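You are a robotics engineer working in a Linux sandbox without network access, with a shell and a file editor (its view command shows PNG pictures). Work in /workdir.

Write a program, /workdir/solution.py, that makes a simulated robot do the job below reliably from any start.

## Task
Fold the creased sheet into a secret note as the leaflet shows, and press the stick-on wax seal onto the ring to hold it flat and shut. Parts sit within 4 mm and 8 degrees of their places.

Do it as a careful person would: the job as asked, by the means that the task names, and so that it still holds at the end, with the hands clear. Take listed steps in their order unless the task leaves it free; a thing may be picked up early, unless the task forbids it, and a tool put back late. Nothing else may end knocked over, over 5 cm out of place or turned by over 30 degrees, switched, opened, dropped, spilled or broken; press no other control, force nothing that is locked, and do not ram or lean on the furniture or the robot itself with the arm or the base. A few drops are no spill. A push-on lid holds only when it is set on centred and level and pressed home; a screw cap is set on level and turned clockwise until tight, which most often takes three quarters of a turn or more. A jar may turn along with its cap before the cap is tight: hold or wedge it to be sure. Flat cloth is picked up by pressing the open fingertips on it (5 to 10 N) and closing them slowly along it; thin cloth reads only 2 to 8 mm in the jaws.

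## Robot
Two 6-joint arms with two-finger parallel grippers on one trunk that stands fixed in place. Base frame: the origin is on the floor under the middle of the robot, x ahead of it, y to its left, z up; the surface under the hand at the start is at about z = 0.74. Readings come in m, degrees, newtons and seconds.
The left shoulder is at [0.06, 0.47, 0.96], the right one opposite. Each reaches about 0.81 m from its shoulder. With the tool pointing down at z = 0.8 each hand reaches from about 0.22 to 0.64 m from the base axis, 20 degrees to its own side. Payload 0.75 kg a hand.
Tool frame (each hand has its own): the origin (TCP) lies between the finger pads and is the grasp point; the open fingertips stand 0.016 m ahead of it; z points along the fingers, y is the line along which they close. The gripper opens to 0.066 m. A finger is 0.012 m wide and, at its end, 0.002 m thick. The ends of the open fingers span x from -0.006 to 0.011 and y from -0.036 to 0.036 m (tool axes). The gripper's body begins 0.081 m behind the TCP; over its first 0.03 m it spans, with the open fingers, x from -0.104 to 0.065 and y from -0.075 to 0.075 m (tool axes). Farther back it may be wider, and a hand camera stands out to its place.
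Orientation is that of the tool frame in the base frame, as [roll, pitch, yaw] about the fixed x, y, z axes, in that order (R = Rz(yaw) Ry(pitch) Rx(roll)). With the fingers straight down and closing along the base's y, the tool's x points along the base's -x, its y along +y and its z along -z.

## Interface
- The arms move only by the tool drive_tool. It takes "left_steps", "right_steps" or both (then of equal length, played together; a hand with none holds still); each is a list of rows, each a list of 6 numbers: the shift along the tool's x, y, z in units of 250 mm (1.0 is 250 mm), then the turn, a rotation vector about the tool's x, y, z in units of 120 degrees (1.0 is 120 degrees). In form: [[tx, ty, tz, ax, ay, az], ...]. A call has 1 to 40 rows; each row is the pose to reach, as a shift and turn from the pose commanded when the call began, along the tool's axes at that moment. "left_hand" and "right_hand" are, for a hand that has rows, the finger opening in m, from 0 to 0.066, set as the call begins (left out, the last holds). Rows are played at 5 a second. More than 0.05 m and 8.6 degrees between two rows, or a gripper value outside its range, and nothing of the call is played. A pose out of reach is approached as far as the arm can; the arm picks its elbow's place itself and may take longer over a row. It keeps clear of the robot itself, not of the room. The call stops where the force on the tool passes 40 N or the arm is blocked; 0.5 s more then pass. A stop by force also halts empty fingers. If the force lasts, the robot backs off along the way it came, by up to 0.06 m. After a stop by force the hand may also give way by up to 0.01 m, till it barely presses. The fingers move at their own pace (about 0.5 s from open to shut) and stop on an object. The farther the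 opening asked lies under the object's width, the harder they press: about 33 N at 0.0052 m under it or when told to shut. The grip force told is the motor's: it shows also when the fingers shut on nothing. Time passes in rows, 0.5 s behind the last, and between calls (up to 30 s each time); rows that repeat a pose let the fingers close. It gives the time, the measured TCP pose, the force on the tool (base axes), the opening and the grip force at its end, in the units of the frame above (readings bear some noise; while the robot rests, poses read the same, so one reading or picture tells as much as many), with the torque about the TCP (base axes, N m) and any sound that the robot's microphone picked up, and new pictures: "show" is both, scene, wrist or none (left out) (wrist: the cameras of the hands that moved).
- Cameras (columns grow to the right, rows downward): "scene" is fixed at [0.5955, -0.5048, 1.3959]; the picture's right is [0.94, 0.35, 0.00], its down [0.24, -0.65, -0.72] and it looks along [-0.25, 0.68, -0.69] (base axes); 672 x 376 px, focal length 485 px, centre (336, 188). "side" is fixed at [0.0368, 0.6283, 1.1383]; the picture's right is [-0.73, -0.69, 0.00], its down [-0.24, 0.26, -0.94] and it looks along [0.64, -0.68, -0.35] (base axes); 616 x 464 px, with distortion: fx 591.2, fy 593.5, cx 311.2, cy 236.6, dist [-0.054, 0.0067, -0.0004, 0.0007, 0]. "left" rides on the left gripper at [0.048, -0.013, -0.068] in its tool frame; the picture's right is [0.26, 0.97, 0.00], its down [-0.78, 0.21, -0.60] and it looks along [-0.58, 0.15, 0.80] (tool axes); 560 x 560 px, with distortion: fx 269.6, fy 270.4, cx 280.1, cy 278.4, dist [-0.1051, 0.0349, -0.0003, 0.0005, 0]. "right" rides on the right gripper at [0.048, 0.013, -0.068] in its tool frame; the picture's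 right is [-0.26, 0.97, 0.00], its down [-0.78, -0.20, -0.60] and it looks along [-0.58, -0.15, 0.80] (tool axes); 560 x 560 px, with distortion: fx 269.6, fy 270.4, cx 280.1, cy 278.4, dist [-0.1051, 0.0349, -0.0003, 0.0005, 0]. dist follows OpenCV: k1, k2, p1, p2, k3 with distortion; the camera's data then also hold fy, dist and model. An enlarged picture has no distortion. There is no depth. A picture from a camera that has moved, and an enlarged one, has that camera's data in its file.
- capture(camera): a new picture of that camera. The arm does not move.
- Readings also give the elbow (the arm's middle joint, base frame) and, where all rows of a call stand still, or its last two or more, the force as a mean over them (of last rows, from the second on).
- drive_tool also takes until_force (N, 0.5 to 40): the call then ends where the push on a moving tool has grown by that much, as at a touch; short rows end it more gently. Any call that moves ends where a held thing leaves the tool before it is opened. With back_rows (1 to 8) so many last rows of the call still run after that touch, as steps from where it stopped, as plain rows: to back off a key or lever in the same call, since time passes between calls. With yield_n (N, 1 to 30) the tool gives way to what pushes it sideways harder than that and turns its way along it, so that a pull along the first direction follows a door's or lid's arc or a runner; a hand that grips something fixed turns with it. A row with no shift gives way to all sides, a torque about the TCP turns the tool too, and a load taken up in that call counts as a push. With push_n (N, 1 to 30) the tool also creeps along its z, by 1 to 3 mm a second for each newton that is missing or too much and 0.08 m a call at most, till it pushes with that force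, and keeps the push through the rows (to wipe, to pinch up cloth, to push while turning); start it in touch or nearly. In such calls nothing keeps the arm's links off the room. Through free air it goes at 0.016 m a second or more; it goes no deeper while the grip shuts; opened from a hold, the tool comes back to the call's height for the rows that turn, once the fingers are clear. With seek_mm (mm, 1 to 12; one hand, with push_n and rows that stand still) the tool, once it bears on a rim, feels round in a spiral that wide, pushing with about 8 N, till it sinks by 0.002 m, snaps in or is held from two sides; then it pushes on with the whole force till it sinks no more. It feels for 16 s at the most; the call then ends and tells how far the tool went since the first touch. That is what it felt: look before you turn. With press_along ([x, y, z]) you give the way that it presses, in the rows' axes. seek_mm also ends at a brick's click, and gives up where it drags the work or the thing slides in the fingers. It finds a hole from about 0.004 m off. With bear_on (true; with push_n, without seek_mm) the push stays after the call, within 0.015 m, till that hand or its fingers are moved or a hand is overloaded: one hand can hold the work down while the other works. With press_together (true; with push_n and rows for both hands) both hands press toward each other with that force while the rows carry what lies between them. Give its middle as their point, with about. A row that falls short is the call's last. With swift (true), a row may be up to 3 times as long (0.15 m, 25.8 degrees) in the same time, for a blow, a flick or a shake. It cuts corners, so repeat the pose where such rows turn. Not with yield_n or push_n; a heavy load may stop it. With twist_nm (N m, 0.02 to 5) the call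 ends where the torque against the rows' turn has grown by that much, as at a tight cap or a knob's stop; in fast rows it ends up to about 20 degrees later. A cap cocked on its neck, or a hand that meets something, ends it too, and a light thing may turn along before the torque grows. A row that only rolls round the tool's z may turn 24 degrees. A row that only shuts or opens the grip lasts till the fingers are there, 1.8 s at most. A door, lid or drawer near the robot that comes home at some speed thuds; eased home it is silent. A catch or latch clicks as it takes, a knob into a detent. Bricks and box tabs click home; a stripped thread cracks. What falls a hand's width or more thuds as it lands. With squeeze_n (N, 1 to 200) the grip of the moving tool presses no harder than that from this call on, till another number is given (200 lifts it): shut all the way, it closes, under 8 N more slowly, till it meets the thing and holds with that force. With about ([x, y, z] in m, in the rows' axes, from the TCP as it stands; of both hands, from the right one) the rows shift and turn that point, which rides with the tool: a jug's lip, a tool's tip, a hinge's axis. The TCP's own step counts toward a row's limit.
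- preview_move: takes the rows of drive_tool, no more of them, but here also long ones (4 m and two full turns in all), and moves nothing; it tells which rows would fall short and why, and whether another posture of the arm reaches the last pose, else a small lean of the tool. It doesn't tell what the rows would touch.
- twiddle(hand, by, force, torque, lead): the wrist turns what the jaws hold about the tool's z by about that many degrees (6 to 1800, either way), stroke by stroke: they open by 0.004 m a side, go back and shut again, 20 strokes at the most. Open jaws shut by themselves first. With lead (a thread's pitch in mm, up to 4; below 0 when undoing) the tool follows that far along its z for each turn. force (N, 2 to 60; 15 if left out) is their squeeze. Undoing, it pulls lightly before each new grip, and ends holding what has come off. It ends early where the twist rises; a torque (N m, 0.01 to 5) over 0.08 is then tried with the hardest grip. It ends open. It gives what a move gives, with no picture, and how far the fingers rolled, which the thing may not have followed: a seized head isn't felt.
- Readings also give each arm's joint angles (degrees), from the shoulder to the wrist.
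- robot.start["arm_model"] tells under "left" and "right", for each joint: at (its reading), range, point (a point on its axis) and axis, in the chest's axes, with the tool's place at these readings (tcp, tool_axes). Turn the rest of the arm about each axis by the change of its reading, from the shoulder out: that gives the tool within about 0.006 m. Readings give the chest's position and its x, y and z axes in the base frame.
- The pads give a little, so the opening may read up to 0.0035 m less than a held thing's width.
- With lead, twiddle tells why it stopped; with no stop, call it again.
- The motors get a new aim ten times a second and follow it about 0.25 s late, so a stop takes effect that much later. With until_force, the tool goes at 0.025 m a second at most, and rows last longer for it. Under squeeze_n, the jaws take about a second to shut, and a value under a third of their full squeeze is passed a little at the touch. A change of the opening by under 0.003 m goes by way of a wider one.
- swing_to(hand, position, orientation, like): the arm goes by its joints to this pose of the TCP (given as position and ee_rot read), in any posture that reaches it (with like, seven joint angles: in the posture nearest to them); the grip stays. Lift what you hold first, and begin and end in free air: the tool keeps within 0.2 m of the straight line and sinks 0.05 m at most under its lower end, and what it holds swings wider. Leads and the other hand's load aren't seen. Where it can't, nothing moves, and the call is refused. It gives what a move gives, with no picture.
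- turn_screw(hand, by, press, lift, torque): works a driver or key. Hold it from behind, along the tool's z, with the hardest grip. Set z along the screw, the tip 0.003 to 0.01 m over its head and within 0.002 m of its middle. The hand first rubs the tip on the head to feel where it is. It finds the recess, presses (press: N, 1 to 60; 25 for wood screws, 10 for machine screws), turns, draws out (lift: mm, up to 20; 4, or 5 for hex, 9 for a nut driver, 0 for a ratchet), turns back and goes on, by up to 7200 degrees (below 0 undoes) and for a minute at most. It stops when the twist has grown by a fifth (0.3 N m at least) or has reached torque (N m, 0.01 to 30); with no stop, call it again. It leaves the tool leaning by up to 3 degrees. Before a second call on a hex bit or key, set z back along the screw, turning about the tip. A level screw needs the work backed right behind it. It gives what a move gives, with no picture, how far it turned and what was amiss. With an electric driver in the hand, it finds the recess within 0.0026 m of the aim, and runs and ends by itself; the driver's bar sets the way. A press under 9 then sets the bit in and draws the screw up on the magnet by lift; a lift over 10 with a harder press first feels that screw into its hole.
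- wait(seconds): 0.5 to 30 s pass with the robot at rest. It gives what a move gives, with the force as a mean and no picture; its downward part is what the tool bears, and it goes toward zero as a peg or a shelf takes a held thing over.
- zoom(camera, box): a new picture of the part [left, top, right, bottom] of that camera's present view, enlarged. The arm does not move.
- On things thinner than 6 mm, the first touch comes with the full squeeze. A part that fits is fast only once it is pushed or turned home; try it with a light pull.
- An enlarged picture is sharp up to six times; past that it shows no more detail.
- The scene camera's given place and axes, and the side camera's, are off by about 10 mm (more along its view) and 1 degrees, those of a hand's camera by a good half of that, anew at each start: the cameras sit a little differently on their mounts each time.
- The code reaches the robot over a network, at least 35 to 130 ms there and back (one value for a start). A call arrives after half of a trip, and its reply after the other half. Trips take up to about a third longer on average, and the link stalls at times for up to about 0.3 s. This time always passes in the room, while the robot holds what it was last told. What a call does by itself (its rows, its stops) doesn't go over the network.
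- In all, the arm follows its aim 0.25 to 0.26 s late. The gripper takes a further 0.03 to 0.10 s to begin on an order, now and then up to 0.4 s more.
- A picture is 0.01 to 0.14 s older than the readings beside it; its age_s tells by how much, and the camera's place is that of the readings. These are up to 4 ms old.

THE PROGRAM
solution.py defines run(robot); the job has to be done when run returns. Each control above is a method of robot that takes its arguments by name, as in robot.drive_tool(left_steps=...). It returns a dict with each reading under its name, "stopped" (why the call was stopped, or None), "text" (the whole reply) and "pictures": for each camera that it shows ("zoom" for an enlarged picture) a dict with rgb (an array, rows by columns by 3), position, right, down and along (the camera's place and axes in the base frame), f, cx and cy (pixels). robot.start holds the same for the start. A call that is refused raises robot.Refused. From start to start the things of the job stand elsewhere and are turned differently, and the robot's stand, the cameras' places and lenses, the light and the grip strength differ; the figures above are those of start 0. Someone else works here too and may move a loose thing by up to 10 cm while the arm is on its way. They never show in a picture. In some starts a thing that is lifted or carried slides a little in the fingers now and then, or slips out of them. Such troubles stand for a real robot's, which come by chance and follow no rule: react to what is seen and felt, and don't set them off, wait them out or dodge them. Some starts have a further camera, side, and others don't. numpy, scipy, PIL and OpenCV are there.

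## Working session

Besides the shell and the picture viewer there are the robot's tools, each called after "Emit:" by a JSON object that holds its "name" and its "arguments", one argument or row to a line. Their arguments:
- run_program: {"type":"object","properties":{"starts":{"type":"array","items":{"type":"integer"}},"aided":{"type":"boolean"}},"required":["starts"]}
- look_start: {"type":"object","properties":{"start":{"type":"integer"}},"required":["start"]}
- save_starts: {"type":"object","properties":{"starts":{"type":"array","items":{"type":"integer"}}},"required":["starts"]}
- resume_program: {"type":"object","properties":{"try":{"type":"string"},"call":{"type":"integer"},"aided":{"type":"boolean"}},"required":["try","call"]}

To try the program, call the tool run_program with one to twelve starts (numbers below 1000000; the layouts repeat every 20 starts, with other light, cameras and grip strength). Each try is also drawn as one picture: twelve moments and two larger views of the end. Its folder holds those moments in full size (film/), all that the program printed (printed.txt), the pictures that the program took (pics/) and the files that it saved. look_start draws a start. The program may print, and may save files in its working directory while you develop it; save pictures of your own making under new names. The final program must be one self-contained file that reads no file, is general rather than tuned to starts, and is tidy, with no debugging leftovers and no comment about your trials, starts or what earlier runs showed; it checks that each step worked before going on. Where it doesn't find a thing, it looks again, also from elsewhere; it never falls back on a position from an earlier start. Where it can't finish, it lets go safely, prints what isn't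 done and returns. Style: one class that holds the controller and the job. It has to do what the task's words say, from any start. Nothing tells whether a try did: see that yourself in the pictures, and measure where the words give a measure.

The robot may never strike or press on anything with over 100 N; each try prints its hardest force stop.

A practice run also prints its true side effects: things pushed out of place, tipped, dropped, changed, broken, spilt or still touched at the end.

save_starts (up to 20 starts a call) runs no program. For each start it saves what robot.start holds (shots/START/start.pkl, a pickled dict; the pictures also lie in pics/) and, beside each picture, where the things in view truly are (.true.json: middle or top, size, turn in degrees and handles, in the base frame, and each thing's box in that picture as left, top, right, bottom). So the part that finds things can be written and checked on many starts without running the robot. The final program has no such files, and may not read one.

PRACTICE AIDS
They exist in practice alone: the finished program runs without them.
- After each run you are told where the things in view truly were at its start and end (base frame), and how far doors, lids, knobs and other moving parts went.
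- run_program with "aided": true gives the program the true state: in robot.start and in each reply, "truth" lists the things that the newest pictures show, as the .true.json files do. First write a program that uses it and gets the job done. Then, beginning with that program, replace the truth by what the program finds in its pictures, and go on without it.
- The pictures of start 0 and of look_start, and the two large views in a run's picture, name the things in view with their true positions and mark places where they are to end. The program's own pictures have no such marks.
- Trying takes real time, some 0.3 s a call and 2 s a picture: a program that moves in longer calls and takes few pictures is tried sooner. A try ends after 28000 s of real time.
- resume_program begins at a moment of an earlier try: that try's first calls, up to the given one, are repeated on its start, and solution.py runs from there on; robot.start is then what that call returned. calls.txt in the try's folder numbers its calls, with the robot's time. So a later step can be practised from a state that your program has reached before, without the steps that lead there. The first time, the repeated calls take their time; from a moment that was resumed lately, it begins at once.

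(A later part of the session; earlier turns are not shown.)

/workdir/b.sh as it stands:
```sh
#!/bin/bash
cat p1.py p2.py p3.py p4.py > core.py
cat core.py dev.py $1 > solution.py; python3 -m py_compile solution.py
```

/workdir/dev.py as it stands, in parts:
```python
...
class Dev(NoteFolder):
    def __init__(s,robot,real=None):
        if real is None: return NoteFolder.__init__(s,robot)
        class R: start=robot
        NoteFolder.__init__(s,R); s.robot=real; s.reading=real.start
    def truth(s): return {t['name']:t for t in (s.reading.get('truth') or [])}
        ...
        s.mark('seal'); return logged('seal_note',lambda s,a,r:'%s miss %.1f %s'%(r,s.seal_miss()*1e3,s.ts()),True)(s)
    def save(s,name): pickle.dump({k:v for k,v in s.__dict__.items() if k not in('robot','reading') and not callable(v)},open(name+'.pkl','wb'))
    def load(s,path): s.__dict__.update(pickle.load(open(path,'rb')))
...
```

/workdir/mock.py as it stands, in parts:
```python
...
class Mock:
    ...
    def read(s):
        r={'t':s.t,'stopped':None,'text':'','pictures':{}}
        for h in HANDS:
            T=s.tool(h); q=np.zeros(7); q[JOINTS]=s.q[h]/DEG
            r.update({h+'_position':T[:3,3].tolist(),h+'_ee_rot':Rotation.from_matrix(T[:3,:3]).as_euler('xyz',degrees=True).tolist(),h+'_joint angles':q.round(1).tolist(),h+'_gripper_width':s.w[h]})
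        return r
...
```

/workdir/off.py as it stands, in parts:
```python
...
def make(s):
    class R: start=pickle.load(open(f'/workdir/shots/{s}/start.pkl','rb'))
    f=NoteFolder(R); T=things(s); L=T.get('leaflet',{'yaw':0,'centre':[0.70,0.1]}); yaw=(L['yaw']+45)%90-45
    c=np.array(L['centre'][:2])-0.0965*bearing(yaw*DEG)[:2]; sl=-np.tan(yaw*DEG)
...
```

```bash
cd /workdir; cat p3.py
```

```text
    # ---- sight ----

    def shoot(self, hand):
        """A picture from a hand's camera, with the joint readings that go with it."""
        picture = dict(self.robot.capture(camera=hand)["pictures"][hand], hand=hand)
        picture["image"] = picture["rgb"].astype("f4")
        picture["joints"] = self.joints(hand, camera_pose(picture) @ np.linalg.inv(self.mount[hand]))
        return picture

    def view(self, picture):
        """The transform from the room into the frame of the picture's camera."""
        hand = picture["hand"]
        return np.linalg.inv(self.true_camera(hand, picture["joints"], self.errors[hand]))

    def place(self):
        return self.lay["now"][:3].copy()

    def angles(self):
        return self.lay["now"][3:].copy()

    def sheet(self):
        return on_table(self.place())

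    def expect(self, place=None, angles=None, shift=0.004, bend=1.5 * DEG):
        """Begin a new lay of the sheet, as it may have been moved or bent: its place (x, y, turn) and fold angles."""
        values = np.r_[self.place() if place is None else place, self.angles() if angles is None else angles]
        if self.lays and not any(sighting["lay"] == len(self.lays) - 1 for sighting in self.sightings):
            self.lays.pop()
        self.lay = {"now": values, "prior": values.copy(), "spread": np.r_[shift, shift, shift * 8, bend * np.ones(4)]}
        self.lays.append(self.lay)
        self.adjust(1)

    def sighting_miss(self, sighting, x):
        """A sighting's residuals, given the arm's errors and the sheet's lay."""
        camera = self.true_camera(sighting["hand"], sighting["joints"], x[:18])
        offset = unnudge(sighting["view"] @ np.linalg.inv(on_table(x[18:21])) @ camera)
        return sighting["rows"] @ np.r_[offset, x[21:] - sighting["angles"]] + sighting["rest"]

    def unknowns(self, sighting):
        """The indices and values of the arm's errors and the sheet's lay that bear on a sighting."""
        hand, lay = sighting["hand"], sighting["lay"]
        return (np.r_[18 * HANDS.index(hand) + np.arange(18), 36 + 7 * lay + np.arange(7)],
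                np.r_[self.errors[hand], self.lays[lay]["now"]])

    def terms(self):
        """For the fingers' most typical fit and for each sighting: the unknowns' indices, residuals, slopes, weight."""
        for hand, fits in self.finger_fits.items():
            if fits:
                at, rows, rest = min(fits, key=lambda fit: sum(np.linalg.norm(fit[0] - other[0]) for other in fits))
                yield 18 * HANDS.index(hand) + np.arange(12, 18), rows @ (self.errors[hand][12:] - at) + rest, rows, 1
        for sighting in self.sightings:
            indices, values = self.unknowns(sighting)
            fresh = "slope" not in sighting
            if fresh or np.abs(values - sighting["at"]).max() > 0.002:
                sighting["at"], sighting["slope"] = values, slopes(lambda x: self.sighting_miss(sighting, x), values)[1]
            miss = self.sighting_miss(sighting, values)
            yield indices, miss, sighting["slope"], 1 if fresh else 1 / (1 + miss @ miss / 40)

    def adjust(self, rounds=2):
        """Fit the arms' errors and every lay of the sheet to all pictures so far."""
        parts = [self.errors[hand] for hand in HANDS] + [lay["now"] for lay in self.lays]
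        prior = np.concatenate([np.zeros(36)] + [lay["prior"] for lay in self.lays])
        spread = np.concatenate([ARM_SPREAD] * 2 + [lay["spread"] for lay in self.lays])
        for _ in range(rounds):
            x = np.concatenate(parts)
            information, pull = np.diag(spread ** -2.0), (x - prior) / spread ** 2
            for indices, miss, slope, weight in self.terms():
                information[np.ix_(indices, indices)] += weight * slope.T @ slope
                pull[indices] += weight * slope.T @ miss
            x -= np.linalg.solve(information, pull)
            for part, values in zip(parts, np.split(x, np.cumsum([len(part) for part in parts]))):
                part[:] = values
        self.covariance = np.linalg.inv(information)

    def surprise(self, sighting):
        """How badly a sighting fits the present estimate, in squared standard deviations."""
        indices, values = self.unknowns(sighting)
        miss, slope = slopes(lambda x: self.sighting_miss(sighting, x), values)
        scatter = np.eye(len(miss)) + slope @ self.covariance[np.ix_(indices, indices)] @ slope.T
        return miss @ np.linalg.solve(scatter, miss)

    def fit_fingers(self, picture):
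        """Find the camera's mount from the outline of the open fingers."""
        hand, image = picture["hand"], picture["image"].max(2)
        lines = finger_lines(WIDE)
        spans = [np.linspace(0.25, 0.8, 8), np.linspace(0.08, 1, 24), np.linspace(0.08, 1, 24)] * 2
        points = np.vstack([a + t[:, None] * (b - a) for (a, b), t in zip(lines, spans)])
        ways = np.vstack([[b - a] * len(t) for (a, b), t in zip(lines, spans)])
        inside = np.sign(points[:, 1:2]) * [0, WIDE / 2 + 0.003, 0]

        def edges(errors):
            view = np.linalg.inv(self.mount[hand] @ nudge(errors))
            pixels, outward = normals(picture, apply(view, points), ways @ view[:3, :3].T)
            away = pixels - project(picture, apply(view, inside))
            return pixels, outward * np.sign((away * outward).sum(1))[:, None]

        shifts = np.mgrid[-15:15.1:1.5, -15:15.1:1.5, -30:30.1:3].reshape(3, -1).T * 1e-3
        outward = edges(np.zeros(6))[1]
        pixels = project(picture, apply(np.linalg.inv(self.mount[hand]), points) - shifts[:, None])
        dark = cv2.GaussianBlur((image < 72).astype("f4"), (0, 0), 2)
        score = (sample(dark, pixels - 4 * outward) - sample(dark, pixels + 4 * outward)).mean(1)
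        guess = np.r_[shifts[score.argmax()], 0, 0, 0]
        for reach in (10, 6, 3, 2):
            pixels, outward = edges(guess)
            found, good = find_steps(image, pixels, outward, reach, finger_to_room)
            guess, miss, slope = refine(lambda x: ((edges(x)[0] - found) * outward).sum(1)[good],
                                        guess, ARM_SPREAD[12:], reach / 3)
        if (np.abs(miss) < 0.7).sum() >= 70:
            self.finger_fits[hand].append((guess, *condense(slope, miss, reach / 3, PICTURE_SPREAD / 2)))

    def search_sheet(self, picture, angles, reach, turn_reach):
        """The sheet's place, near the expected one, that best explains the paper and table in a picture."""
        image, view = picture["image"], self.view(picture)
        paper = cv2.GaussianBlur(is_paper(image).astype("f4") - is_table(image), (0, 0), 2)
        outline = np.vstack(panels(angles))
        hull = outline[cv2.convexHull(outline[:, :2].astype("f4"), returnPoints=False)[:, 0]]
        closed = np.vstack([hull, hull[:1]])
        run = np.r_[0, np.linalg.norm(np.diff(closed, axis=0), axis=1).cumsum()]
        rim = np.array([np.interp((np.arange(40) + 0.5) / 40 * run[-1], run, column) for column in closed.T]).T
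        outward = unit(np.cross(np.roll(rim, -1, 0) - np.roll(rim, 1, 0), UP))
        place = self.place()
        for span, turn_span, step in ((reach, turn_reach, 0.012), (0.012, 6 * DEG, 0.004)):
            probes = np.vstack([rim - outward * step, rim + outward * step])
            shifts = np.array([(x, y, 0) for x, y in product(np.arange(-span, span + 1e-9, step), repeat=2)])
            best = []
            for spin in np.arange(-turn_span, turn_span + 1e-9, step * 8):
                points = apply(view @ on_table(place + UP * spin), probes) + (shifts @ view[:3, :3].T)[:, None]
                seen = sample(paper, project(picture, points))
                score = (seen[:, :40] - seen[:, 40:]).mean(1)
                best.append((score.max(), place + shifts[score.argmax()] + UP * spin))
            place = max(best, key=lambda entry: entry[0])[1]
        return place

    def fit_sheet(self, picture, place, angles):
        """Fit the camera's pose and the fold angles to the sheet's outline; counts the points that match and miss."""
        image, view = picture["image"], self.view(picture) @ on_table(place)
        spread = np.r_[[0.015] * 3, [3 * DEG] * 3, np.sqrt(np.diag(self.covariance)[-4:]) + DEG]
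        guess, middle = np.zeros(10), np.array(image.shape[1::-1]) / 2

        def shapes(x):
            moved = np.linalg.inv(nudge(x[:6])) @ view
            return [apply(moved, shape) for shape in panels(angles + x[6:])]

        def residuals(x):
            modelled = project(picture, EDGE_POINTS[good] @ np.vstack(shapes(x)))
            return ((modelled - found[good]) * outward[good]).sum(1)

        for reach in (14, 8, 4, 3):
            outlines = shapes(guess)
            points, ways = EDGE_POINTS @ np.vstack(outlines), EDGE_WAYS @ np.vstack(outlines)
            pixels, outward = normals(picture, points, ways)
            beside = np.array([0.0015, 0.018])[:, None, None] * unit(np.cross(points, ways))
            side = covered(outlines, unit(points) + beside).any(0) * 1 - covered(outlines, unit(points) - beside).any(0)
            outward = outward * side[:, None]
            found, good = find_steps(image, pixels, outward, reach, paper_to_table)
            shown = (side != 0) & (points[:, 2] > 0.03) & (np.abs(pixels - middle) < middle - 10).all(1)
            good &= shown
            inner, outer = sample(image, pixels - 4 * outward), sample(image, pixels + 4 * outward)
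            blank = shown & (is_table(inner) | (inner.min(1) > 90)) & (np.abs(outer / (inner + 1) - 1).max(1) < 0.12)
            if good.sum() < 25:
                return {"view": view, "angles": angles, "matched": 0, "missed": blank.sum()}
            guess, miss, _ = refine(residuals, guess, spread, reach / 5)
        view, angles = np.linalg.inv(nudge(guess[:6])) @ view, angles + guess[6:]
        miss, slope = slopes(residuals, np.zeros(10))
        noise = np.r_[PICTURE_SPREAD, 0.1 * DEG + np.abs(angles) / 200]
        rows, rest = condense(slope / np.hypot(0.6, miss)[:, None], miss, 0.6, noise)
        matched = np.zeros(len(good), bool)
        matched[good] = np.abs(miss) < 1
        return {"hand": picture["hand"], "joints": picture["joints"], "view": view, "angles": angles, "rows": rows,
                "rest": rest, "place": place_of(np.linalg.inv(self.view(picture)) @ view), "matched": matched.sum(),
                "missed": (~matched & (good | blank)).sum()}

    def discord(self, picture, fit):
        """The number of pixels that show table where a fit has the sheet, or paper where it has the table."""
        if "rays" not in picture:
            rows, columns = np.indices(picture["image"].shape[:2])[:, ::2, ::2]
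            picture["rays"], image = rays(picture, np.dstack([columns, rows])), picture["image"][rows, columns]
            camera = np.linalg.inv(self.view(picture))
            ways = picture["rays"] @ camera[:3, :3].T
            ground = camera[:3, 3] + ways * (TABLE - camera[2, 3]) / np.minimum(ways[..., 2:], -0.01)
            inside = ((ways[..., 2] < -0.2) & (ground[..., 0] > self.near) & (ground[..., 1] < self.left)
                      & (self.clearance(ground) > 0))
            dark = cv2.connectedComponents((image.max(-1) < 72).astype("u1"))[1]
            fingers = np.isin(dark, dark[-1]) & (dark > 0)
            picture["table"], picture["paper"] = is_table(image), (greenness(image) < 0.1) & inside & ~fingers
        sheet = covered([apply(fit["view"], shape) for shape in panels(fit["angles"])], picture["rays"])
        return 4 * np.where(sheet, picture["table"], picture["paper"]).sum()

    def try_lays(self, pictures, reach=0, turn_reach=0):
        """Fits of the sheet to all the pictures with their costs, the best first; a doubted fold may have any angle."""
        guesses, trials = [self.angles()], []
        if self.doubted is not None:
            guesses += [np.where(np.arange(4) == self.doubted, angle * DEG, np.minimum(guesses[0], PRESSED_ANGLES))
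                        for angle in range(15, 176, 16)]
        for angles in guesses:
            place = self.search_sheet(pictures[0], angles, reach, turn_reach) if reach else self.place()
            for flip in (0, np.pi) if turn_reach > 1 else (0,):
                fits = [self.fit_sheet(picture, place + UP * flip, angles) for picture in pictures]
                cost = sum(fit["missed"] + self.discord(picture, fit) / 20 for picture, fit in zip(pictures, fits))
                found = np.array([fit["angles"] for fit in fits])
                hidden = (self.doubted in (LEFT_CORNER, RIGHT_CORNER)
                          and not 8 * DEG <= np.median(found[:, self.doubted]) <= 170 * DEG)
                cost += np.ptp(found, axis=0).max() / (2 * DEG) + 3 * bool(trials) + 40 * hidden
                trials.append((cost, flip, fits))
        return sorted(trials, key=lambda trial: trial[0])

    def recognise(self, pictures):
        """Sightings of the sheet that agree in all the pictures, searched ever farther off."""
        searches = ((0, 0), (0.048, 18 * DEG), (0.144, 48 * DEG), (0.204, np.pi / 2))
        for search in searches if self.sightings else searches[-1:]:
            (cost, flip, fits), *rivals = self.try_lays(pictures, *search)
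            clear = all(rival > cost + 10 for rival, other, _ in rivals if other != flip)
            if clear and all(fit["matched"] > max(50, 4 * fit["missed"]) for fit in fits):
                return fits
        return []

    def take_in(self, picture, sighting):
        """Add a sighting to the estimate; True if it shows that the sheet has been moved."""
        sighting["lay"] = len(self.lays) - 1
        moved = not self.sightings or self.surprise(sighting) > 60
        if moved:
            self.expect(sighting["place"], sighting["angles"], 0.05, 3 * DEG)
            sighting["lay"] = len(self.lays) - 1
        self.sightings.append(sighting)
        self.adjust(3)
        self.chart(picture)
        return moved

    def chart(self, picture):
        """Note where the table is bare, and from that its near and left edges and the leaflet's foot (x and slant)."""
        view = self.view(picture)
        points = apply(view, CHART)
        colour = sample(picture["image"], project(picture, points))
        outlines = [apply(view @ self.sheet(), shape * (1.07, 1.12, 1)) for shape in panels(self.angles())]
        shown = (unit(points)[..., 2] > 0.6) & ~covered(outlines, points)
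        bare = is_table(colour)
        self.free += 0.5 * (shown & (bare | (colour.max(-1) > 90))) * (2 * bare - 1 - self.free)
        table, xs, ys = self.free > 0.1, CHART[0, :, 0], CHART[:, 0, 1]
        self.near, self.left = xs[np.argmax(table.sum(0) >= 5)], ys[::-1][np.argmax(table.sum(1)[::-1] >= 12)]
        rows = np.flatnonzero(ys < 0.145)
        gain = np.select([table, self.free < -0.1], [1, -3], 0.05).cumsum(1)
        lines = np.array(list(product(xs[xs > 0.47], np.arange(-0.36, 0.361, 0.02))))
        columns = np.searchsorted(xs[:-1], lines[:, :1] + lines[:, 1:] * ys[rows])
        self.far = lines[gain[rows, columns].sum(1).argmax()] - (0.004, 0)

    def look(self, hand, centre, heading, lean=0, back=0, distance=0.15):
        """A picture of a spot on the table, leaning less where room is short; azimuths count from the shoulder's."""
        centre, targets = np.r_[centre[:2], TABLE], []
        home = azimuth(self.shoulder(hand) - centre)
        for share in (1, 0.85, 0.7, 0.5, 0):
            rotation = attitude(home + SIDE[hand] * heading * DEG, share * lean * DEG, home + SIDE[hand] * back * DEG)
            target = pose(rotation, centre - rotation @ [0.02, 0, distance])
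            target[2, 3] = max(target[2, 3], TABLE + 0.12)
            while np.linalg.norm(apply(target, (0, 0, -WRIST_BEHIND)) - self.shoulder(hand)) > 0.55:
                target[:3, 3] += 0.005 * bearing(home)
            targets.append(target)
        self.travel(hand, max(targets, key=lambda target: min(self.room(hand, target[None], WIDE), ENOUGH)))
        return self.shoot(hand)

    def locate(self):
        """Find the sheet with the left hand's camera, from elsewhere too if need be; look aslant at a doubted fold."""
        self.park("right")
        views = [(self.place(), 30, 10, 30, 0.2), (WORK_AREA_MIDDLE, 15, 0, 0, 0.25), ((0.36, 0.03), 60, 0, 0, 0.25),
                 ((0.38, 0.24), -30, 0, 0, 0.25), ((0.46, 0.1), -100, 0, 0, 0.25)]
        for view in views if self.sightings else views[1:]:
            pictures = [self.look("left", *view)]
            if not self.finger_fits["left"]:
                self.fit_fingers(pictures[0])
                self.adjust()
            sightings = self.recognise(pictures)
            if sightings and self.doubted is not None:
                place = sightings[0]["place"]
                side = np.clip(wrap(place[2] + np.pi / 2 - azimuth(self.shoulder("left") - place)) / DEG, -50, -20)
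                for swing in VIEW_SWINGS[self.doubted]:
                    pictures.append(self.look("left", place, side + swing, 46, side + swing, 0.16))
                sightings = self.recognise(pictures)
            for picture, sighting in zip(pictures, sightings):
                self.take_in(picture, sighting)
            if sightings:
                self.doubted = None
                return
        raise RuntimeError("the sheet was not found")

    def calibrate(self, hand):
        """Look at the sheet from several postures, to learn where this arm truly goes."""
        self.park(OTHER[hand])
        views, seen = [(110, 25, 50), (50, 0, 0), (20, 35, -45), (-40, 20, -50), (-110, 30, -30), (-20, 15, 40)], 0
        for view in views * 3:
            picture = self.look(hand, self.place(), *view)
            if len(self.finger_fits[hand]) < 5:
                self.fit_fingers(picture)
                self.adjust(1)
            for sighting in self.recognise([picture]):
                seen += not self.take_in(picture, sighting)
            if seen == len(views):
                break
        if seen < 4:
            raise RuntimeError(f"the {hand} camera does not see the sheet")
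        self.calibrated.add(hand)

    def confirm(self, picture):
        """See in a picture that the sheet still lies where it was; gives the picture."""
        planned = self.place()
        sighting = self.fit_sheet(picture, planned, self.angles())
        if sighting["matched"] > max(40, 5 * sighting["missed"]):
            self.take_in(picture, sighting)
        moved = self.place() - planned
        distance = np.hypot(*moved[:2]) + 0.1 * abs(wrap(moved[2]))
        if sighting["missed"] > max(20, sighting["matched"] / 2) or distance > 0.015:
            raise RuntimeError("the sheet has been moved")
        return picture

    def see_star(self, picture, height):
        """The seal's star as if it lay level at a height: its middle, the bearing of a point, its relative size."""
        red, green, blue = picture["image"].transpose(2, 0, 1)
        hue = (green - blue) / np.maximum(red - blue, 1)
        yellow = ((red > 1.1 * blue + 15) & (hue > 0.44) & (hue < 1.15)).astype("u1")
        wax = (red > 1.08 * green + 10) & (hue < 0.35)
        count, labels, sizes, pixels = cv2.connectedComponentsWithStats(yellow)
        view, stars = self.view(picture), []
        camera = np.linalg.inv(view)
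        grid = np.add.outer(*np.arange(-0.022, 0.0221, 0.0004) * [[1], [1j]])
        patch = np.dstack([grid.real, grid.imag, np.zeros(grid.shape)])
        for label in range(1, count):
            way = camera[:3, :3] @ rays(picture, pixels[label])
            middle = camera[:3, 3] + way * (height - camera[2, 3]) / min(way[2], -0.01)
            if sizes[label, 4] < 30 or way[2] > -0.3 or self.before_leaflet(middle) < 0:
                continue
            masks = np.dstack([labels == label, wax]).astype("f4")
            seen = sample(masks, project(picture, apply(view, middle + patch)))
            star, rim = seen[..., 0] + 1e-9, seen[..., 1]
            centre, scale = (star * grid).sum() / star.sum(), np.sqrt(star.sum() * 0.0004 ** 2 / STAR_AREA)
            spokes = grid - centre
            points = (star * spokes ** 5 / (abs(spokes) ** 3 + 1e-12)).sum() / (star * abs(spokes) ** 2).sum()
            if 0.6 < scale < 1.25 and abs(points) > 0.3 and rim[abs(abs(spokes) - 0.017 * scale) < 0.002].mean() > 0.8:
                stars.append((abs(points), middle + (centre.real, centre.imag, 0), np.angle(points) / 5, scale))
        return max(stars, key=lambda star: star[0])[1:] if stars else None

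    def see_seal(self, picture):
        """Note the frame of the seal's underside, on its holder or lower down; False if the picture doesn't show it."""
        view = self.view(picture)
        star, camera = self.see_star(picture, HOLDER_TOP + SEAL_THICKNESS), np.linalg.inv(view)[:3, 3]
        on_holder = star is not None and camera[2] - (camera[2] - star[0][2]) / star[2] > TABLE + 0.028
        if not on_holder:
            star = self.see_star(picture, TABLE + SEAL_THICKNESS + 0.001)
            if star is None:
                return False
        backs = star[1] + np.arange(5) * 72 * DEG
        if on_holder:
            block = list(product((0.03, 0.04, 0.05, 0.06), np.linspace(-0.03, 0.03, 7), [-SEAL_THICKNESS]))
            beyond = list(product([0.075], np.linspace(-0.03, 0.03, 14), [-SEAL_THICKNESS]))
            probes = np.array([apply(view @ pose(turn(UP * back), star[0]), block + beyond) for back in backs])
            bare = is_table(sample(picture["image"], project(picture, probes)))
            back = backs[np.argmax(bare[:, len(block):].mean(1) - 2 * bare[:, :len(block)].mean(1))]
            self.holder = star[0] + HOLDER_BEHIND * bearing(back)
        else:
            back = backs[np.argmax(np.cos(backs - (0 if self.seal is None else azimuth(self.seal[:3, 1]))))]
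        self.seal = pose(turn(UP * (back - np.pi / 2)), star[0] - UP * SEAL_THICKNESS)
        return True

    def find_seal(self):
        """Look for the seal with the right hand's camera: where it was last, then over the table."""
        spots = [(0.41, -0.15), (0.34, -0.03), (0.3, -0.22), (0.5, -0.2), (0.47, -0.04), (0.38, -0.3)]
        for spot in spots if self.seal is None else [self.seal[:2, 3], *spots]:
            if self.see_seal(self.look("right", spot, -50, distance=0.19)):
                return
        raise RuntimeError("the seal was not found")

    def see_ring(self, picture):
        """Note the middle of the ring on the closed note, in the sheet's frame; False if too little of it shows."""
        ways, offsets = bearing(np.arange(90) * 4 * DEG), np.arange(-0.009, 0.009, 0.0003)
        centre, view = RING, self.view(picture) @ self.sheet()
        for scale in (0.002, 0.0007):
            spokes = centre + (RING_RADIUS + offsets)[:, None] * ways[:, None]
            colours = sample(picture["image"], project(picture, apply(view, spokes)))
            red = colours[..., 0]
            paper = np.where(red < 1.4 * colours[..., 1], red, 0)
            paper = np.minimum(paper[:, :-10], paper[:, 10:])
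            dip = (paper - red[:, 5:-5]) / (paper + 20)
            good, found = dip.max(1) > 0.15, offsets[5 + dip.argmax(1)]
            shift, miss, _ = refine(lambda x: (ways[:, :2] @ x - found)[good], np.zeros(2), (0.01, 0.01), scale, 6)
            centre = centre + (*shift, 0)
        if (np.abs(miss) < 0.0007).sum() < 22:
            return False
        self.ring = centre
        return True
```

```bash
cd /workdir; cat p4.py; cat sum.sh; cat mock.py
```

```text
    # ---- planning ----

    def before_leaflet(self, points):
        """How far points lie in front of the leaflet."""
        x, y, z = np.moveaxis(points, -1, 0)
        return 0.9 * (self.far[0] + self.far[1] * y + LEAFLET_SLOPE * (z - TABLE) - x)

    def clearance(self, points):
        """How far points are from the leaflet, the robot's trunk, the things at the side and the seal's holder."""
        x, y, z = np.moveaxis(points, -1, 0)
        distances = [self.before_leaflet(points),
                     outside(np.minimum(x - TRUNK_FRONT, y - WORK_AREA_RIGHT), z - TRUNK_TOP) - self.trunk_margin]
        if self.holder is not None:
            beside = np.hypot(x - self.holder[0], y - self.holder[1]) - HOLDER_RADIUS
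            distances.append(outside(beside, z - self.holder[2]))
        return np.minimum.reduce(distances)

    def room(self, hand, tools, opening):
        """The least room that a hand has through series of poses, from the things around it and its joints' limits."""
        joints, (centres, radii) = self.rough_joints(hand, tools), hand_balls(tools, opening)
        slack = np.minimum(joints - SAFE_JOINTS[0], SAFE_JOINTS[1] - joints).min((-1, -2))
        flips = (np.abs(np.diff(joints, axis=-2)) > 2).any((-1, -2))
        return np.minimum(0.1 * slack, (self.clearance(centres) - radii).min((-1, -2))) - flips

    def open_room(self, hand, tools):
        """The room of an open hand, with the other hand where it is now."""
        other = OTHER[hand]
        return min(self.room(hand, tools, WIDE), hand_gap(tools, WIDE, self.true_pose(other), self.opening[other]))

    def sheet_room(self, places, angles):
        """How much room the sheet has at places, from the things around it and from the table's edge."""
        frames = on_table(places)
        rim, feet = (points @ np.swapaxes(frames[..., :3, :3], -1, -2) + frames[..., None, :3, 3]
                     for points in (EDGE_POINTS[::3] @ np.vstack(panels(angles)), panels(angles)[-1]))
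        inside = np.minimum(feet[..., 0] - self.near, self.left - feet[..., 1])
        return np.minimum(self.clearance(rim).min(-1) + 0.004, inside.min(-1) + 0.02)

    def stands(self, step):
        """Whether a step's panel stands high enough to be pushed down."""
        return step < SEAL and self.angles()[step] > 65 * DEG

    def plan(self, step, places):
        """For each place of the sheet, the room there is for a step; for the first, the best hold and moves."""
        worker, holds = WORKER[step], hold_options(step)
        angles = np.where(np.arange(4) < step, np.maximum(self.angles(), HELD_ANGLES), self.angles())
        first, second = seal_options() if step == SEAL else (lift_options(step, angles), press_options(step, angles))
        phases = [(second, 0)] if self.stands(step) else [(first, WIDE), (second, 0)]
        sheets = on_table(places)[:, None, None]
        margins = np.minimum(self.room(OTHER[worker], sheets @ holds, 0), self.sheet_room(places, angles)[:, None])
        moves = []
        for options, opening in phases:
            gaps = np.array([hand_gap(options, opening, hold, 0) for hold in holds[:, 1]])
            rooms = np.array([self.room(worker, sheet @ options, opening) for sheet in sheets])
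            merits = np.minimum(np.minimum(rooms[:, None], gaps), AMPLE) - np.linspace(0, 0.004, len(options))
            margins = np.minimum(margins, merits.max(-1))
            moves.append(options[merits[0].argmax(-1)])
        best = np.argmax(margins[0] - np.linspace(0, 0.002, len(holds)))
        return margins.max(-1), (holds[best], *(move[best] for move in moves))

    def best_place(self, step, leeway):
        """Where the sheet should lie for a step, its hem toward the left; None if it may stay."""
        here, choices = self.place(), []
        askew = abs(wrap(here[2]))
        spins = [(0, 0.004)] if step < SEAL and askew > 4 * DEG else []
        if step > FLAP or askew < 12 * DEG:
            margin = self.plan(step, [here])[0][0] + leeway
            if margin > ENOUGH:
                return None
            choices, spins = [(margin, None)], [(here[2], 0.002)] + spins
        for spin, cost in spins:
            places = stations(spin)
            margins = self.plan(step, places)[0]
            best = np.argmax(margins - 0.02 * np.linalg.norm((places - here)[:, :2], axis=1))
            choices.append((min(margins[best], ENOUGH + 0.002) - cost, places[best]))
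        return max(choices, key=lambda choice: choice[0])[1]

    def free_room(self, hand, tools, opening):
        """The room of a hand that moves the sheet on its own."""
        gap = hand_gap(tools, opening, parked(OTHER[hand]), WIDE)
        return np.minimum(self.room(hand, tools, opening), gap) - self.loaded(hand)

    def plan_carry(self, hand, fold, poses, start, goal):
        """The ways on which a pinched sheet can go toward a goal and be let go, each with its least room."""
        way, least = [start], self.free_room(hand, on_table(start) @ poses[:4], WIDE)
        angles = np.maximum(self.angles(), CARRIED_ANGLES * (np.arange(4) == fold))
        for ideal in np.linspace(start, goal, int(abs(goal[2] - start[2]) / (12 * DEG)) + 2)[1:]:
            if least < TIGHT:
                return
            places = np.vstack([ideal, way[-1] * (1, 1, 0) + UP * ideal[2], stations(ideal[2])[::4]])
            tools = on_table(places)[:, None] @ poses[2:]
            tools[:, 0] = on_table(way[-1]) @ poses[3]
            fitting = np.minimum(self.sheet_room(places, angles), AMPLE)
            passing = np.minimum(self.free_room(hand, tools[:, :2], WIDE), fitting)
            ending = np.minimum(self.free_room(hand, tools, WIDE), passing)
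            detour = sum(np.linalg.norm((places - other)[:, :2], axis=1) for other in (ideal, ideal, way[-1]))
            best = np.argmax(passing + np.clip(ending, -ENOUGH, ENOUGH) / 2 - 0.04 * detour)
            way, least = way + [places[best]], min(least, passing[best])
            yield way, min(least, ending[best])

    def plan_turn(self, goal, leeway):
        """The best pinch to turn the sheet toward a goal, from here or from a better place: hand, fold, poses, way."""
        here, plans = self.place(), []
        spin, places = wrap(goal[2] - here[2]), np.vstack([here, stations(here[2])])
        turns = [whole for whole in (spin, spin - np.sign(spin) * 2 * np.pi) if abs(whole) < 3.9]
        distances = np.linalg.norm(places - here, axis=1)
        fitting = np.minimum(self.sheet_room(places, self.angles()), AMPLE)
        for rank, ((fold, poses), hand) in enumerate(product(pinch_options(self.angles()), HANDS)):
            margins = np.minimum(self.free_room(hand, on_table(places)[:, None] @ poses[:4], WIDE), fitting)
            better = np.argmax(margins - 0.03 * distances)
            for start, whole in product({0, better * (distances[better] > 0.012)}, turns):
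                for way, least in self.plan_carry(hand, fold, poses, places[start], np.r_[goal[:2], here[2] + whole]):
                    left = abs(wrap(goal[2] - way[-1][2]))
                    cost = 0.004 * (left + (left > DEG)) + (0.003 + leeway) * (start > 0) + 3e-5 * rank
                    if least > TIGHT and left < max(abs(spin) - 25 * DEG, DEG):
                        plans.append((min(least, 0.012) - cost, hand, fold, poses, way))
        if not plans:
            raise RuntimeError("there is no room to turn the sheet")
        return max(plans, key=lambda plan: plan[0])[1:]

    # ---- moving the sheet ----

    def approach(self, hand, poses, opening):
        """Go to the first of some poses in the sheet's frame and look once more; gives them in the room's frame."""
        above = self.sheet() @ poses[0]
        self.travel(hand, above, WIDE if self.open_room(hand, above[None]) > 0 else opening)
        self.confirm(self.shoot(hand))
        self.grip(hand, opening)
        return self.sheet() @ poses

    def drag(self, goal):
        """Slide the sheet toward a place under one shut fingertip."""
        sheet, shift = self.sheet(), np.r_[(goal - self.place())[:2], 0]
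        shift *= min(1, 0.12 / np.linalg.norm(shift))
        options = []
        for x, lean, hand, heading in product((0, -0.04, 0.04), (10, 20, 32), HANDS, (0, -60, 60)):
            home = azimuth(self.shoulder(hand) - sheet[:3, 3])
            contact = touch(apply(sheet, (x, 0.005, 0)), attitude(home + heading * DEG, lean * DEG, home))
            poses = np.array([lifted(contact, 0.05), contact, shifted(contact, 1.08 * shift)])
            options.append((min(self.free_room(hand, poses, 0), ENOUGH) - 1e-4 * len(options), hand, poses))
        _, hand, poses = max(options, key=lambda option: option[0])
        self.park(OTHER[hand])
        _, contact, end = self.approach(hand, np.linalg.inv(sheet) @ poses, 0)
        self.bear(hand, contact, DRAG_FORCE)
        self.glide(hand, [end], 0.004, DRAG_FORCE)
        self.rise(hand, 0.03)
        self.expect(self.place() + shift, shift=0.01)

    def turn_sheet(self, goal, leeway):
        """Pinch the sheet by hem or flap and carry it round toward a place, or drag it to where that can be done."""
        hand, fold, poses, way = self.plan_turn(goal, leeway)
        if np.any(way[0] != self.place()):
            self.drag(way[0])
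            return
        self.park(OTHER[hand])
        _, start, grasp, carry = self.approach(hand, poses[:4], WIDE)
        self.glide(hand, [start])
        self.settle(hand, start)
        self.glide(hand, [grasp], 0.005)
        self.doubted, end = fold, on_table(way[-1]) @ poses
        try:
            self.grip(hand, 0)
            self.glide(hand, [carry], 0.006)
            self.glide(hand, [*on_table(way[1:]) @ poses[3], end[4]])
        except self.troubles:
            self.opening[hand] = WIDE
            raise
        self.grip(hand, WIDE)
        self.glide(hand, end[5:])
        self.expect(way[-1], np.maximum(self.angles(), PINCHED_ANGLES * (np.arange(4) == fold)), 0.02, 5 * DEG)

    def bring(self, step):
        """Move the sheet till there is room for a step, and hold it down there; gives the working hand's moves."""
        for count in range(8):
            goal = self.best_place(step, 0.001 * count)
            if goal is None:
                break
            if abs(wrap(goal[2] - self.place()[2])) > DEG:
                self.turn_sheet(goal, 0.001 * count)
            else:
                self.drag(goal)
            self.locate()
        margins, (hold, *moves) = self.plan(step, [self.place()])
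        if margins[0] < TIGHT:
            raise RuntimeError("there is no room for both hands")
        self.park(WORKER[step])
        helper = OTHER[WORKER[step]]
        self.bear(helper, self.approach(helper, hold, 0)[1], HOLD_FORCE)
        self.expect(bend=5 * DEG)
        return moves

    # ---- the job ----

    def prepare(self):
        """Learn the arms' errors, and where the seal's holder stands."""
        for hand in HANDS:
            if hand not in self.calibrated:
                self.calibrate(hand)
        self.park("left")
        self.find_seal()
        return True

    def lift(self, hand, poses):
        """Lead a panel over its crease with one open finger, and come back the same way so as not to hook it."""
        self.glide(hand, [poses[1]])
        self.settle(hand, poses[1])
        self.glide(hand, poses[2:9], 0.006)
        self.glide(hand, poses[[7, 6, 5, 9]], 0.012)

    def press(self, hand, poses):
        """Push a standing panel down, and press on three spots along its crease."""
        self.glide(hand, poses[1:7], 0.008)
        for spot in (poses[7], poses[7:9].mean(0), poses[8]):
            self.bear(hand, spot, PRESS_FORCE, 8)
            self.glide(hand, [lifted(spot, 0.007)])
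        self.glide(hand, [poses[9]], 0.012)

    def fold(self, step):
        """Do what a fold needs next, to lift the panel or to press it; True if it is folded already."""
        if self.angles()[step] > FOLDED_ANGLES[step]:
            return True
        hand, moves = WORKER[step], self.bring(step)
        work, opening, angles = (self.press, 0, PRESSED_ANGLES) if len(moves) == 1 else (self.lift, WIDE, 90 * DEG)
        poses = self.approach(hand, moves[0], opening)
        self.doubted = step
        work(hand, poses)
        self.expect(angles=np.where(np.arange(4) == step, angles, self.angles()), bend=4 * DEG)
        self.park(hand)
        return False

    def pick_seal(self):
        """Take the seal by its rim, looking at it again on the way down."""
        grasps = np.array([seal_grasp(lean * DEG) for lean in (0, 12, 24)])
        joints = self.rough_joints("right", lifted(self.seal, 0.09) @ grasps)
        self.grasp = grasps[np.argmax(np.minimum(joints[:, 2], SAFE_JOINTS[0, 2]))]
        self.travel("right", lifted(self.seal @ self.grasp, 0.09), SEAL_OPENING)
        for height in (0.035, 0.012, 0.01):
            if not self.see_seal(self.shoot("right")):
                raise RuntimeError("the seal has been moved")
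            self.glide("right", [lifted(self.seal @ self.grasp, height)])
        self.settle("right", lifted(self.seal @ self.grasp, 0.01))
        self.glide("right", [self.seal @ self.grasp], 0.004)
        self.settle("right", self.seal @ self.grasp, 0.0008)
        self.seal_home = self.seal
        self.grip("right", 0)
        self.glide("right", [lifted(self.seal @ self.grasp, 0.018)], 0.004)
        if not self.loaded("right"):
            raise RuntimeError("the seal is not in the hand")

    def setting(self, height):
        """The tool's pose that holds the seal so high over the ring; a hair toward the hem, it rests flat on that."""
        return self.sheet() @ shifted(self.grasp, self.ring + (0, 0.0008, height))

    def check_grasp(self):
        """See in one picture where the ring is and how the seal sits in the fingers."""
        picture, tool = self.confirm(self.shoot("right")), self.true_pose("right")
        held = tool @ np.linalg.inv(self.grasp)
        star = self.see_star(picture, held[2, 3] + SEAL_THICKNESS)
        if star is None or not self.loaded("right"):
            raise RuntimeError("the seal is not in the hand")
        self.see_ring(picture)
        twist = wrap(5 * (star[1] - azimuth(held[:3, 1]))) / 5
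        self.seal = pose(turn(UP * twist) @ held[:3, :3], (*star[0][:2], held[2, 3]))
        self.grasp = np.linalg.inv(self.seal) @ tool

    def set_seal(self):
        """Carry the seal low to the ring, lower it step by step, and let go once it is seen to sit there."""
        height = (self.true_pose("right") - self.setting(0))[2, 3]
        if height > 0.1:
            self.travel("right", self.setting(0.06), 0)
        else:
            self.glide("right", [self.setting(max(height, 0.03))])
        self.glide("right", [self.setting(0.03)], 0.008)
        self.check_grasp()
        for _ in range(3):
            self.glide("right", [self.setting(0.007)], 0.005)
            self.check_grasp()
            for height in (0.004, 0.002):
                self.settle("right", self.setting(height), 0.0006)
            self.push("right", self.setting(0), HOLD_FORCE / 2)
            self.check_grasp()
            if self.seal_miss() < SEAL_TOLERANCE / 2:
                break
        self.grip("right", SEAL_OPENING)
        self.rise("right", 0.03)

    def seal_miss(self):
        """How far the seal is from the ring's middle."""
        return np.linalg.norm((self.seal[:3, 3] - apply(self.sheet(), self.ring))[:2])

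    def look_at_ring(self):
        """Note where the ring is; True if the seal is seen on it."""
        for height in (0.12, 0.15, 0.1):
            picture = self.confirm(self.look("right", apply(self.sheet(), RING), -20, 15, 0, height))
            if self.see_ring(picture):
                return self.see_seal(picture) and self.seal_miss() < SEAL_TOLERANCE
        raise RuntimeError("the ring was not found")

    def seal_note(self):
        """Hold the hem down, stick the seal on the ring and press it; True if it holds the note shut already."""
        if self.pressed and self.angles()[HEM] > SEALED_ANGLE:
            self.park("left")
            if self.look_at_ring():
                return True
            self.park("right")
        _, presses = self.bring(SEAL)
        self.doubted, self.pressed = HEM, False
        self.expect(angles=np.full(4, 179 * DEG), shift=0.002)
        if not self.loaded("right") and not self.look_at_ring():
            self.find_seal()
            self.pick_seal()
        if self.loaded("right"):
            self.set_seal()
        presses = shifted(self.sheet(), np.r_[(self.seal[:3, 3] - apply(self.sheet(), RING))[:2], 0]) @ presses
        self.glide("right", [presses[0]])
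        self.grip("right", 0)
        for spot in presses[1:]:
            self.bear("right", spot, SEAL_FORCE, 8)
            self.glide("right", [lifted(spot, 0.007)])
        self.pressed = True
        self.park("right")
        return False

    def stand_back(self):
        """Park both hands, first the one that moved last."""
        for hand in (self.mover, OTHER[self.mover]):
            self.park(hand)

    def persist(self, action, *arguments):
        """Act and look again till the action finds its work done; after trouble, both hands first stand back."""
        trouble = None
        for attempt in range(ATTEMPTS):
            try:
                if trouble or not self.sightings:
                    self.stand_back()
                if attempt or not self.sightings:
                    self.locate()
                trouble = None
                if action(*arguments):
                    return
            except self.troubles as error:
                trouble, self.aim = error, {}  # A stop resets the commands of both arms.
        raise RuntimeError(trouble or "it does not stay in place")

    def leave(self):
        """Put the seal back if it is still in the hand, and clear both hands."""
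        self.stand_back()
        if self.loaded("right"):
            self.travel("right", lifted(self.seal_home @ self.grasp, 0.03), 0)
            self.bear("right", self.seal_home @ self.grasp, 2)
            self.grip("right", SEAL_OPENING)
            self.park("right")

    def run(self):
        """Make the four folds in the leaflet's order, seal the note and clear the hands."""
        step = FLAP
        try:
            self.persist(self.prepare)
            for step in STEPS:
                if step == SEAL:
                    self.persist(self.seal_note)
                else:
                    self.persist(self.fold, step)
        except RuntimeError as trouble:
            print(f"Not done: {', '.join(STEP_NAMES[step:])} ({trouble}).")
        try:
            self.leave()
        except self.troubles as trouble:
            print(f"The hands may not be clear ({trouble}).")


def run(robot):
    NoteFolder(robot).run()
#!/bin/bash
n=${1:-$(ls -d runs/* | tail -1 | cut -c6-8)}; for d in runs/${n}_*; do echo "== $d"; grep '!!\|Not done\|END\|Trace\|seal_note True' $d/log.txt | cut -c1-${2:-170} | head -14; done
python3 - $n <<'P'
import glob,re,sys
for d in sorted(glob.glob('runs/%s_*'%sys.argv[1])):
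    L=open(d+'/log.txt').read().split('\n'); out=[]
    for i,l in enumerate(L):
        m=re.match(r't\d+ fold (\d) \| T (\d+) (\d+) (\d+) (\d+)',l)
        if m and 'confirm' in L[i-1] and 'bring' in L[i-2]:
            k=int(m[1]); b=re.search(r'T (\d+) (\d+) (\d+) (\d+)',L[i-2])
            if b and int(b[k+1])>65:
                c=L[i-1].split(); dd=[float(x) for x in re.search(r'\[(.*)\]',L[i-1])[1].split()]
                out.append('%d:%s(%.1f,%.1f)->%s%s'%(k,c[2],dd[0],dd[1],m[k+2],'!!' if int(m[k+2])<150 else ''))
    print(d[9:],' '.join(out),'| picks',sum('pick_seal' in l for l in L),'checks',sum('check_grasp' in l for l in L))
P
# smoke test: kinematic robot, flat-shaded pictures, the sheet does what the controller expects
import os,sys,inspect
exec(open('/workdir/off.py').read())
os.makedirs('/tmp/mock'+sys.argv[1],exist_ok=True); os.chdir('/tmp/mock'+sys.argv[1])
exec(open('/workdir/dev.py').read())
def covered0(picture, outlines):
    """A mask of the pixels inside outlines that are given in the camera's frame."""
    cover = np.zeros(picture["rgb"].shape[:2], "f4")
    for outline in outlines:
        ring = np.linspace(outline, np.roll(outline, -1, 0), 24, endpoint=False, axis=1).reshape(-1, 3)
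        if (ring[:, 2] > 0.01).any():
            cv2.fillPoly(cover, [np.clip(project(picture, ring[ring[:, 2] > 0.01]), -3000, 3000).round().astype("i4")], 1)
    return cover


class Mock:
    class Refused(Exception): pass
    def __init__(s,n):
        s.k=make(n); s.start=s.k.robot.start; s.k.reading=s.start; s.T=things(n); s.lay=s.k.lay['now'].copy(); s.t=0
        if n in(7,9,19): s.k.far=(0.7,0)
        s.q={h:s.k.joints(h) for h in HANDS}; s.cmd={h:s.k.read_pose(h) for h in HANDS}; s.w={h:WIDE for h in HANDS}; s.held=None
        t=s.T['stick-on wax seal']; s.seal=pose(turn(UP*t['yaw']*DEG),np.array(t['centre'])-UP*.002); s.hold=s.seal.copy()
    def tool(s,h): return s.k.chain(h,s.q[h])[2]
    def read(s):
        r={'t':s.t,'stopped':None,'text':'','pictures':{}}
        for h in HANDS:
            T=s.tool(h); q=np.zeros(7); q[JOINTS]=s.q[h]/DEG
            r.update({h+'_position':T[:3,3].tolist(),h+'_ee_rot':Rotation.from_matrix(T[:3,:3]).as_euler('xyz',degrees=True).tolist(),h+'_joint angles':q.round(1).tolist(),h+'_gripper_width':s.w[h]})
        return r
    def swing_to(s,hand,**k): s.cmd[hand]=s.tool(hand); return s.read()
    def drive_tool(s,**k):
        for h in HANDS:
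            if h+'_steps' not in k: continue
            s.w[h]=k.get(h+'_hand',s.w[h])
            if h=='right':
                if s.w[h]==0 and (s.held is not None or (np.linalg.norm(apply(s.tool(h),(0,0,.016))-s.seal[:3,3])<.006)):
                    s.w[h]=.0445; s.held=np.linalg.inv(s.tool(h))@s.seal if s.held is None else s.held
                else: s.held=None
            for r in k[h+'_steps']:
                c=s.cmd[h]@pose(turn(np.array(r[3:])*120*DEG),np.array(r[:3])*.25); a=s.k.invert(h,c,s.q[h]); a=a+s.k.sag(h,a)
                s.q[h]=np.clip(s.q[h],a-DEAD_BAND,a+DEAD_BAND); s.t+=.2
                T=s.tool(h); z=apply(T,TIP_CORNERS)[:,2].min()-TABLE-(.0015 if s.held is not None else 0)
                if z<0: s.q[h]=s.k.invert(h,lifted(T,-z),s.q[h])
            s.cmd[h]=c; s.t+=.5
            if s.held is not None: s.seal=s.tool('right')@s.held
        return s.read()
    def capture(s,camera):
        p=dict(s.start['pictures'][camera]); C=s.tool(camera)@s.k.mount[camera]; V=np.linalg.inv(C)
        p.update(position=C[:3,3],right=C[:3,0],down=C[:3,1],along=C[:3,2])
        big=dict(p,rgb=np.zeros((1680,1680,3)),f=p['f']*3,fy=p['fy']*3,cx=p['cx']*3,cy=p['cy']*3); im=np.full((1680,1680,3),120,'u1')
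        def fill(pts,c): im[covered0(big,[apply(V,pts)])>0]=c
        far=s.k.far; 
        for y in np.arange(-.5,.4,.1):
            fill([(s.k.near,y,TABLE),(far[0]+far[1]*y,y,TABLE),(far[0]+far[1]*(y+.1),y+.1,TABLE),(s.k.near,y+.1,TABLE)],(70,120,80))
        S=on_table(s.lay[:3]); circle=bearing(np.arange(24)*15*DEG)
        for sh in panels(s.lay[3:]): fill(apply(S,sh),(220,220,220))
        if s.lay[6]>2.5: fill(apply(S,RING+circle*.0255),(120,120,120)); fill(apply(S,RING+circle*.0235),(220,220,220))
        fill(apply(s.hold,[(-.035,0,0),(.035,0,0),(.035,.068,0),(-.035,.068,0)]),(50,50,50))
        fill(apply(s.seal,circle*.023+UP*.004),(170,30,30)); fill(apply(s.seal,bearing(np.pi/2+np.arange(10)*36*DEG)*np.tile([.0148,.0057],5)[:,None]+UP*.004),(220,170,30))
        p['rgb']=cv2.resize(im,(560,560),interpolation=cv2.INTER_AREA); r=s.read(); r['pictures']={camera:p}; return r
m=Mock(int(sys.argv[1]))
class M(Dev):
    def expect(s,*a,**k):
        Dev.expect(s,*a,**k)
        if inspect.stack()[1].function not in('take_in','__init__'): m.lay=s.lay['now'].copy()
try: f=M(m); f.run(); print('END',m.t,np.linalg.inv(on_table(m.lay[:3]))@m.seal[:,3]*1e3)
except Exception: print(traceback.format_exc()[-900:])
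```

```bash
cd /workdir
python3 - <<'P'
s=open('dev.py').read()
s=s.replace("        class R: start=robot\n","        class R: start=robot; Refused=real.Refused\n")
s=s.replace("if k not in('robot','reading') and","if k not in('robot','reading','troubles') and")
open('dev.py','w').write(s)
s=open('off.py').read()
s=s.replace("    class R: start=pickle.load(open(f'/workdir/shots/{s}/start.pkl','rb'))\n","    class R: start=pickle.load(open(f'/workdir/shots/{s}/start.pkl','rb')); Refused=KeyboardInterrupt\n")
open('off.py','w').write(s)
P
./b.sh; (time python3 mock.py 3) 2>&1 | tail -4; cut -c1-150 /tmp/mock3/log.txt | tail -30; python3 -m pyflakes core.py 2>&1 | head; awk 'length>120' core.py | head
```

```text
real	0m51.999s
user	0m56.147s
sys	0m1.122s
t601 locate 124/2 E [170. 165. 163. 170.] [350.  98.  -0.] | T - - - -
  confirm left 138/0 sur 0 d [-0.  0.  0.]
t618 drag [350.   18.   -0.1] | T - - - -
t622 locate 138/0 E [170. 165. 164. 170.] [350.  18.  -0.] | T - - - -
  confirm left 73/0 sur 0 d [-0.3  0.1  0. ]
t629 bring 4 margin 20.0 | T - - - -
  confirm right 163/0 sur 2 d [-0.2  0.3 -0. ]
t635 find_seal [ 276.2 -176.7  -64.1] z785 holder [ 305.  -162.7]  
t646 pick_seal [ 276.2 -176.8  -64. ] w 0.0445  
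  confirm right 144/1 sur 1 d [ 0.3 -0.1  0. ]
t652 check_grasp miss [ 0.1  0.8 30. ] ring [  0.1 -17.7] z 771.5 
  confirm right 124/1 sur 0 d [ 0.1  0.  -0. ]
t653 check_grasp miss [-0.1  0.8  7. ] ring [  0.2 -17.7] z 748.5 
  confirm right 108/0 sur 1 d [ 0.1  0.  -0. ]
t657 check_grasp miss [-2.1 -1.9  0.2] ring [  0.5 -18. ] z 741.7 
  confirm right 124/1 sur 0 d [ 0. -0.  0.]
t658 check_grasp miss [-0.2  0.5  6.9] ring [  0.3 -17.7] z 748.4 
  confirm right 108/0 sur 1 d [ 0.  0. -0.]
t661 check_grasp miss [-2.  -1.9  0.2] ring [  0.5 -18. ] z 741.7 
  confirm right 124/1 sur 0 d [ 0. -0.  0.]
t662 check_grasp miss [-0.2  0.5  6.9] ring [  0.4 -17.7] z 748.4 
  confirm right 111/0 sur 0 d [ 0.  0. -0.]
t665 check_grasp miss [-2.  -2.   0.2] ring [  0.6 -17.9] z 741.7 
t667 set_seal ring [  0.6 -17.9   1.5] grasp [ -0.    2.6 -89.9]  | T - - - -
t693 seal_note False miss 2.9  | T - - - -
  views [('131/0', [179.0, 179.0, 179.0, 179.0]), ('98/4', [179.0, 179.0, 179.0, 179.0]), ('109/7', [179.0, 179.0, 179.0, 179.0])]
t705 locate 109/7 E [179. 179. 179. 179.] [350.  18.  -0.] | T - - - -
  confirm right 163/0 sur 3 d [-0.1  0.   0. ]
t715 seal_note True miss 2.5  | T - - - -
END 718.4000000000198 [  -1.8  -20.2    2.  1000. ]
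python3.13: No module named pyflakes
```

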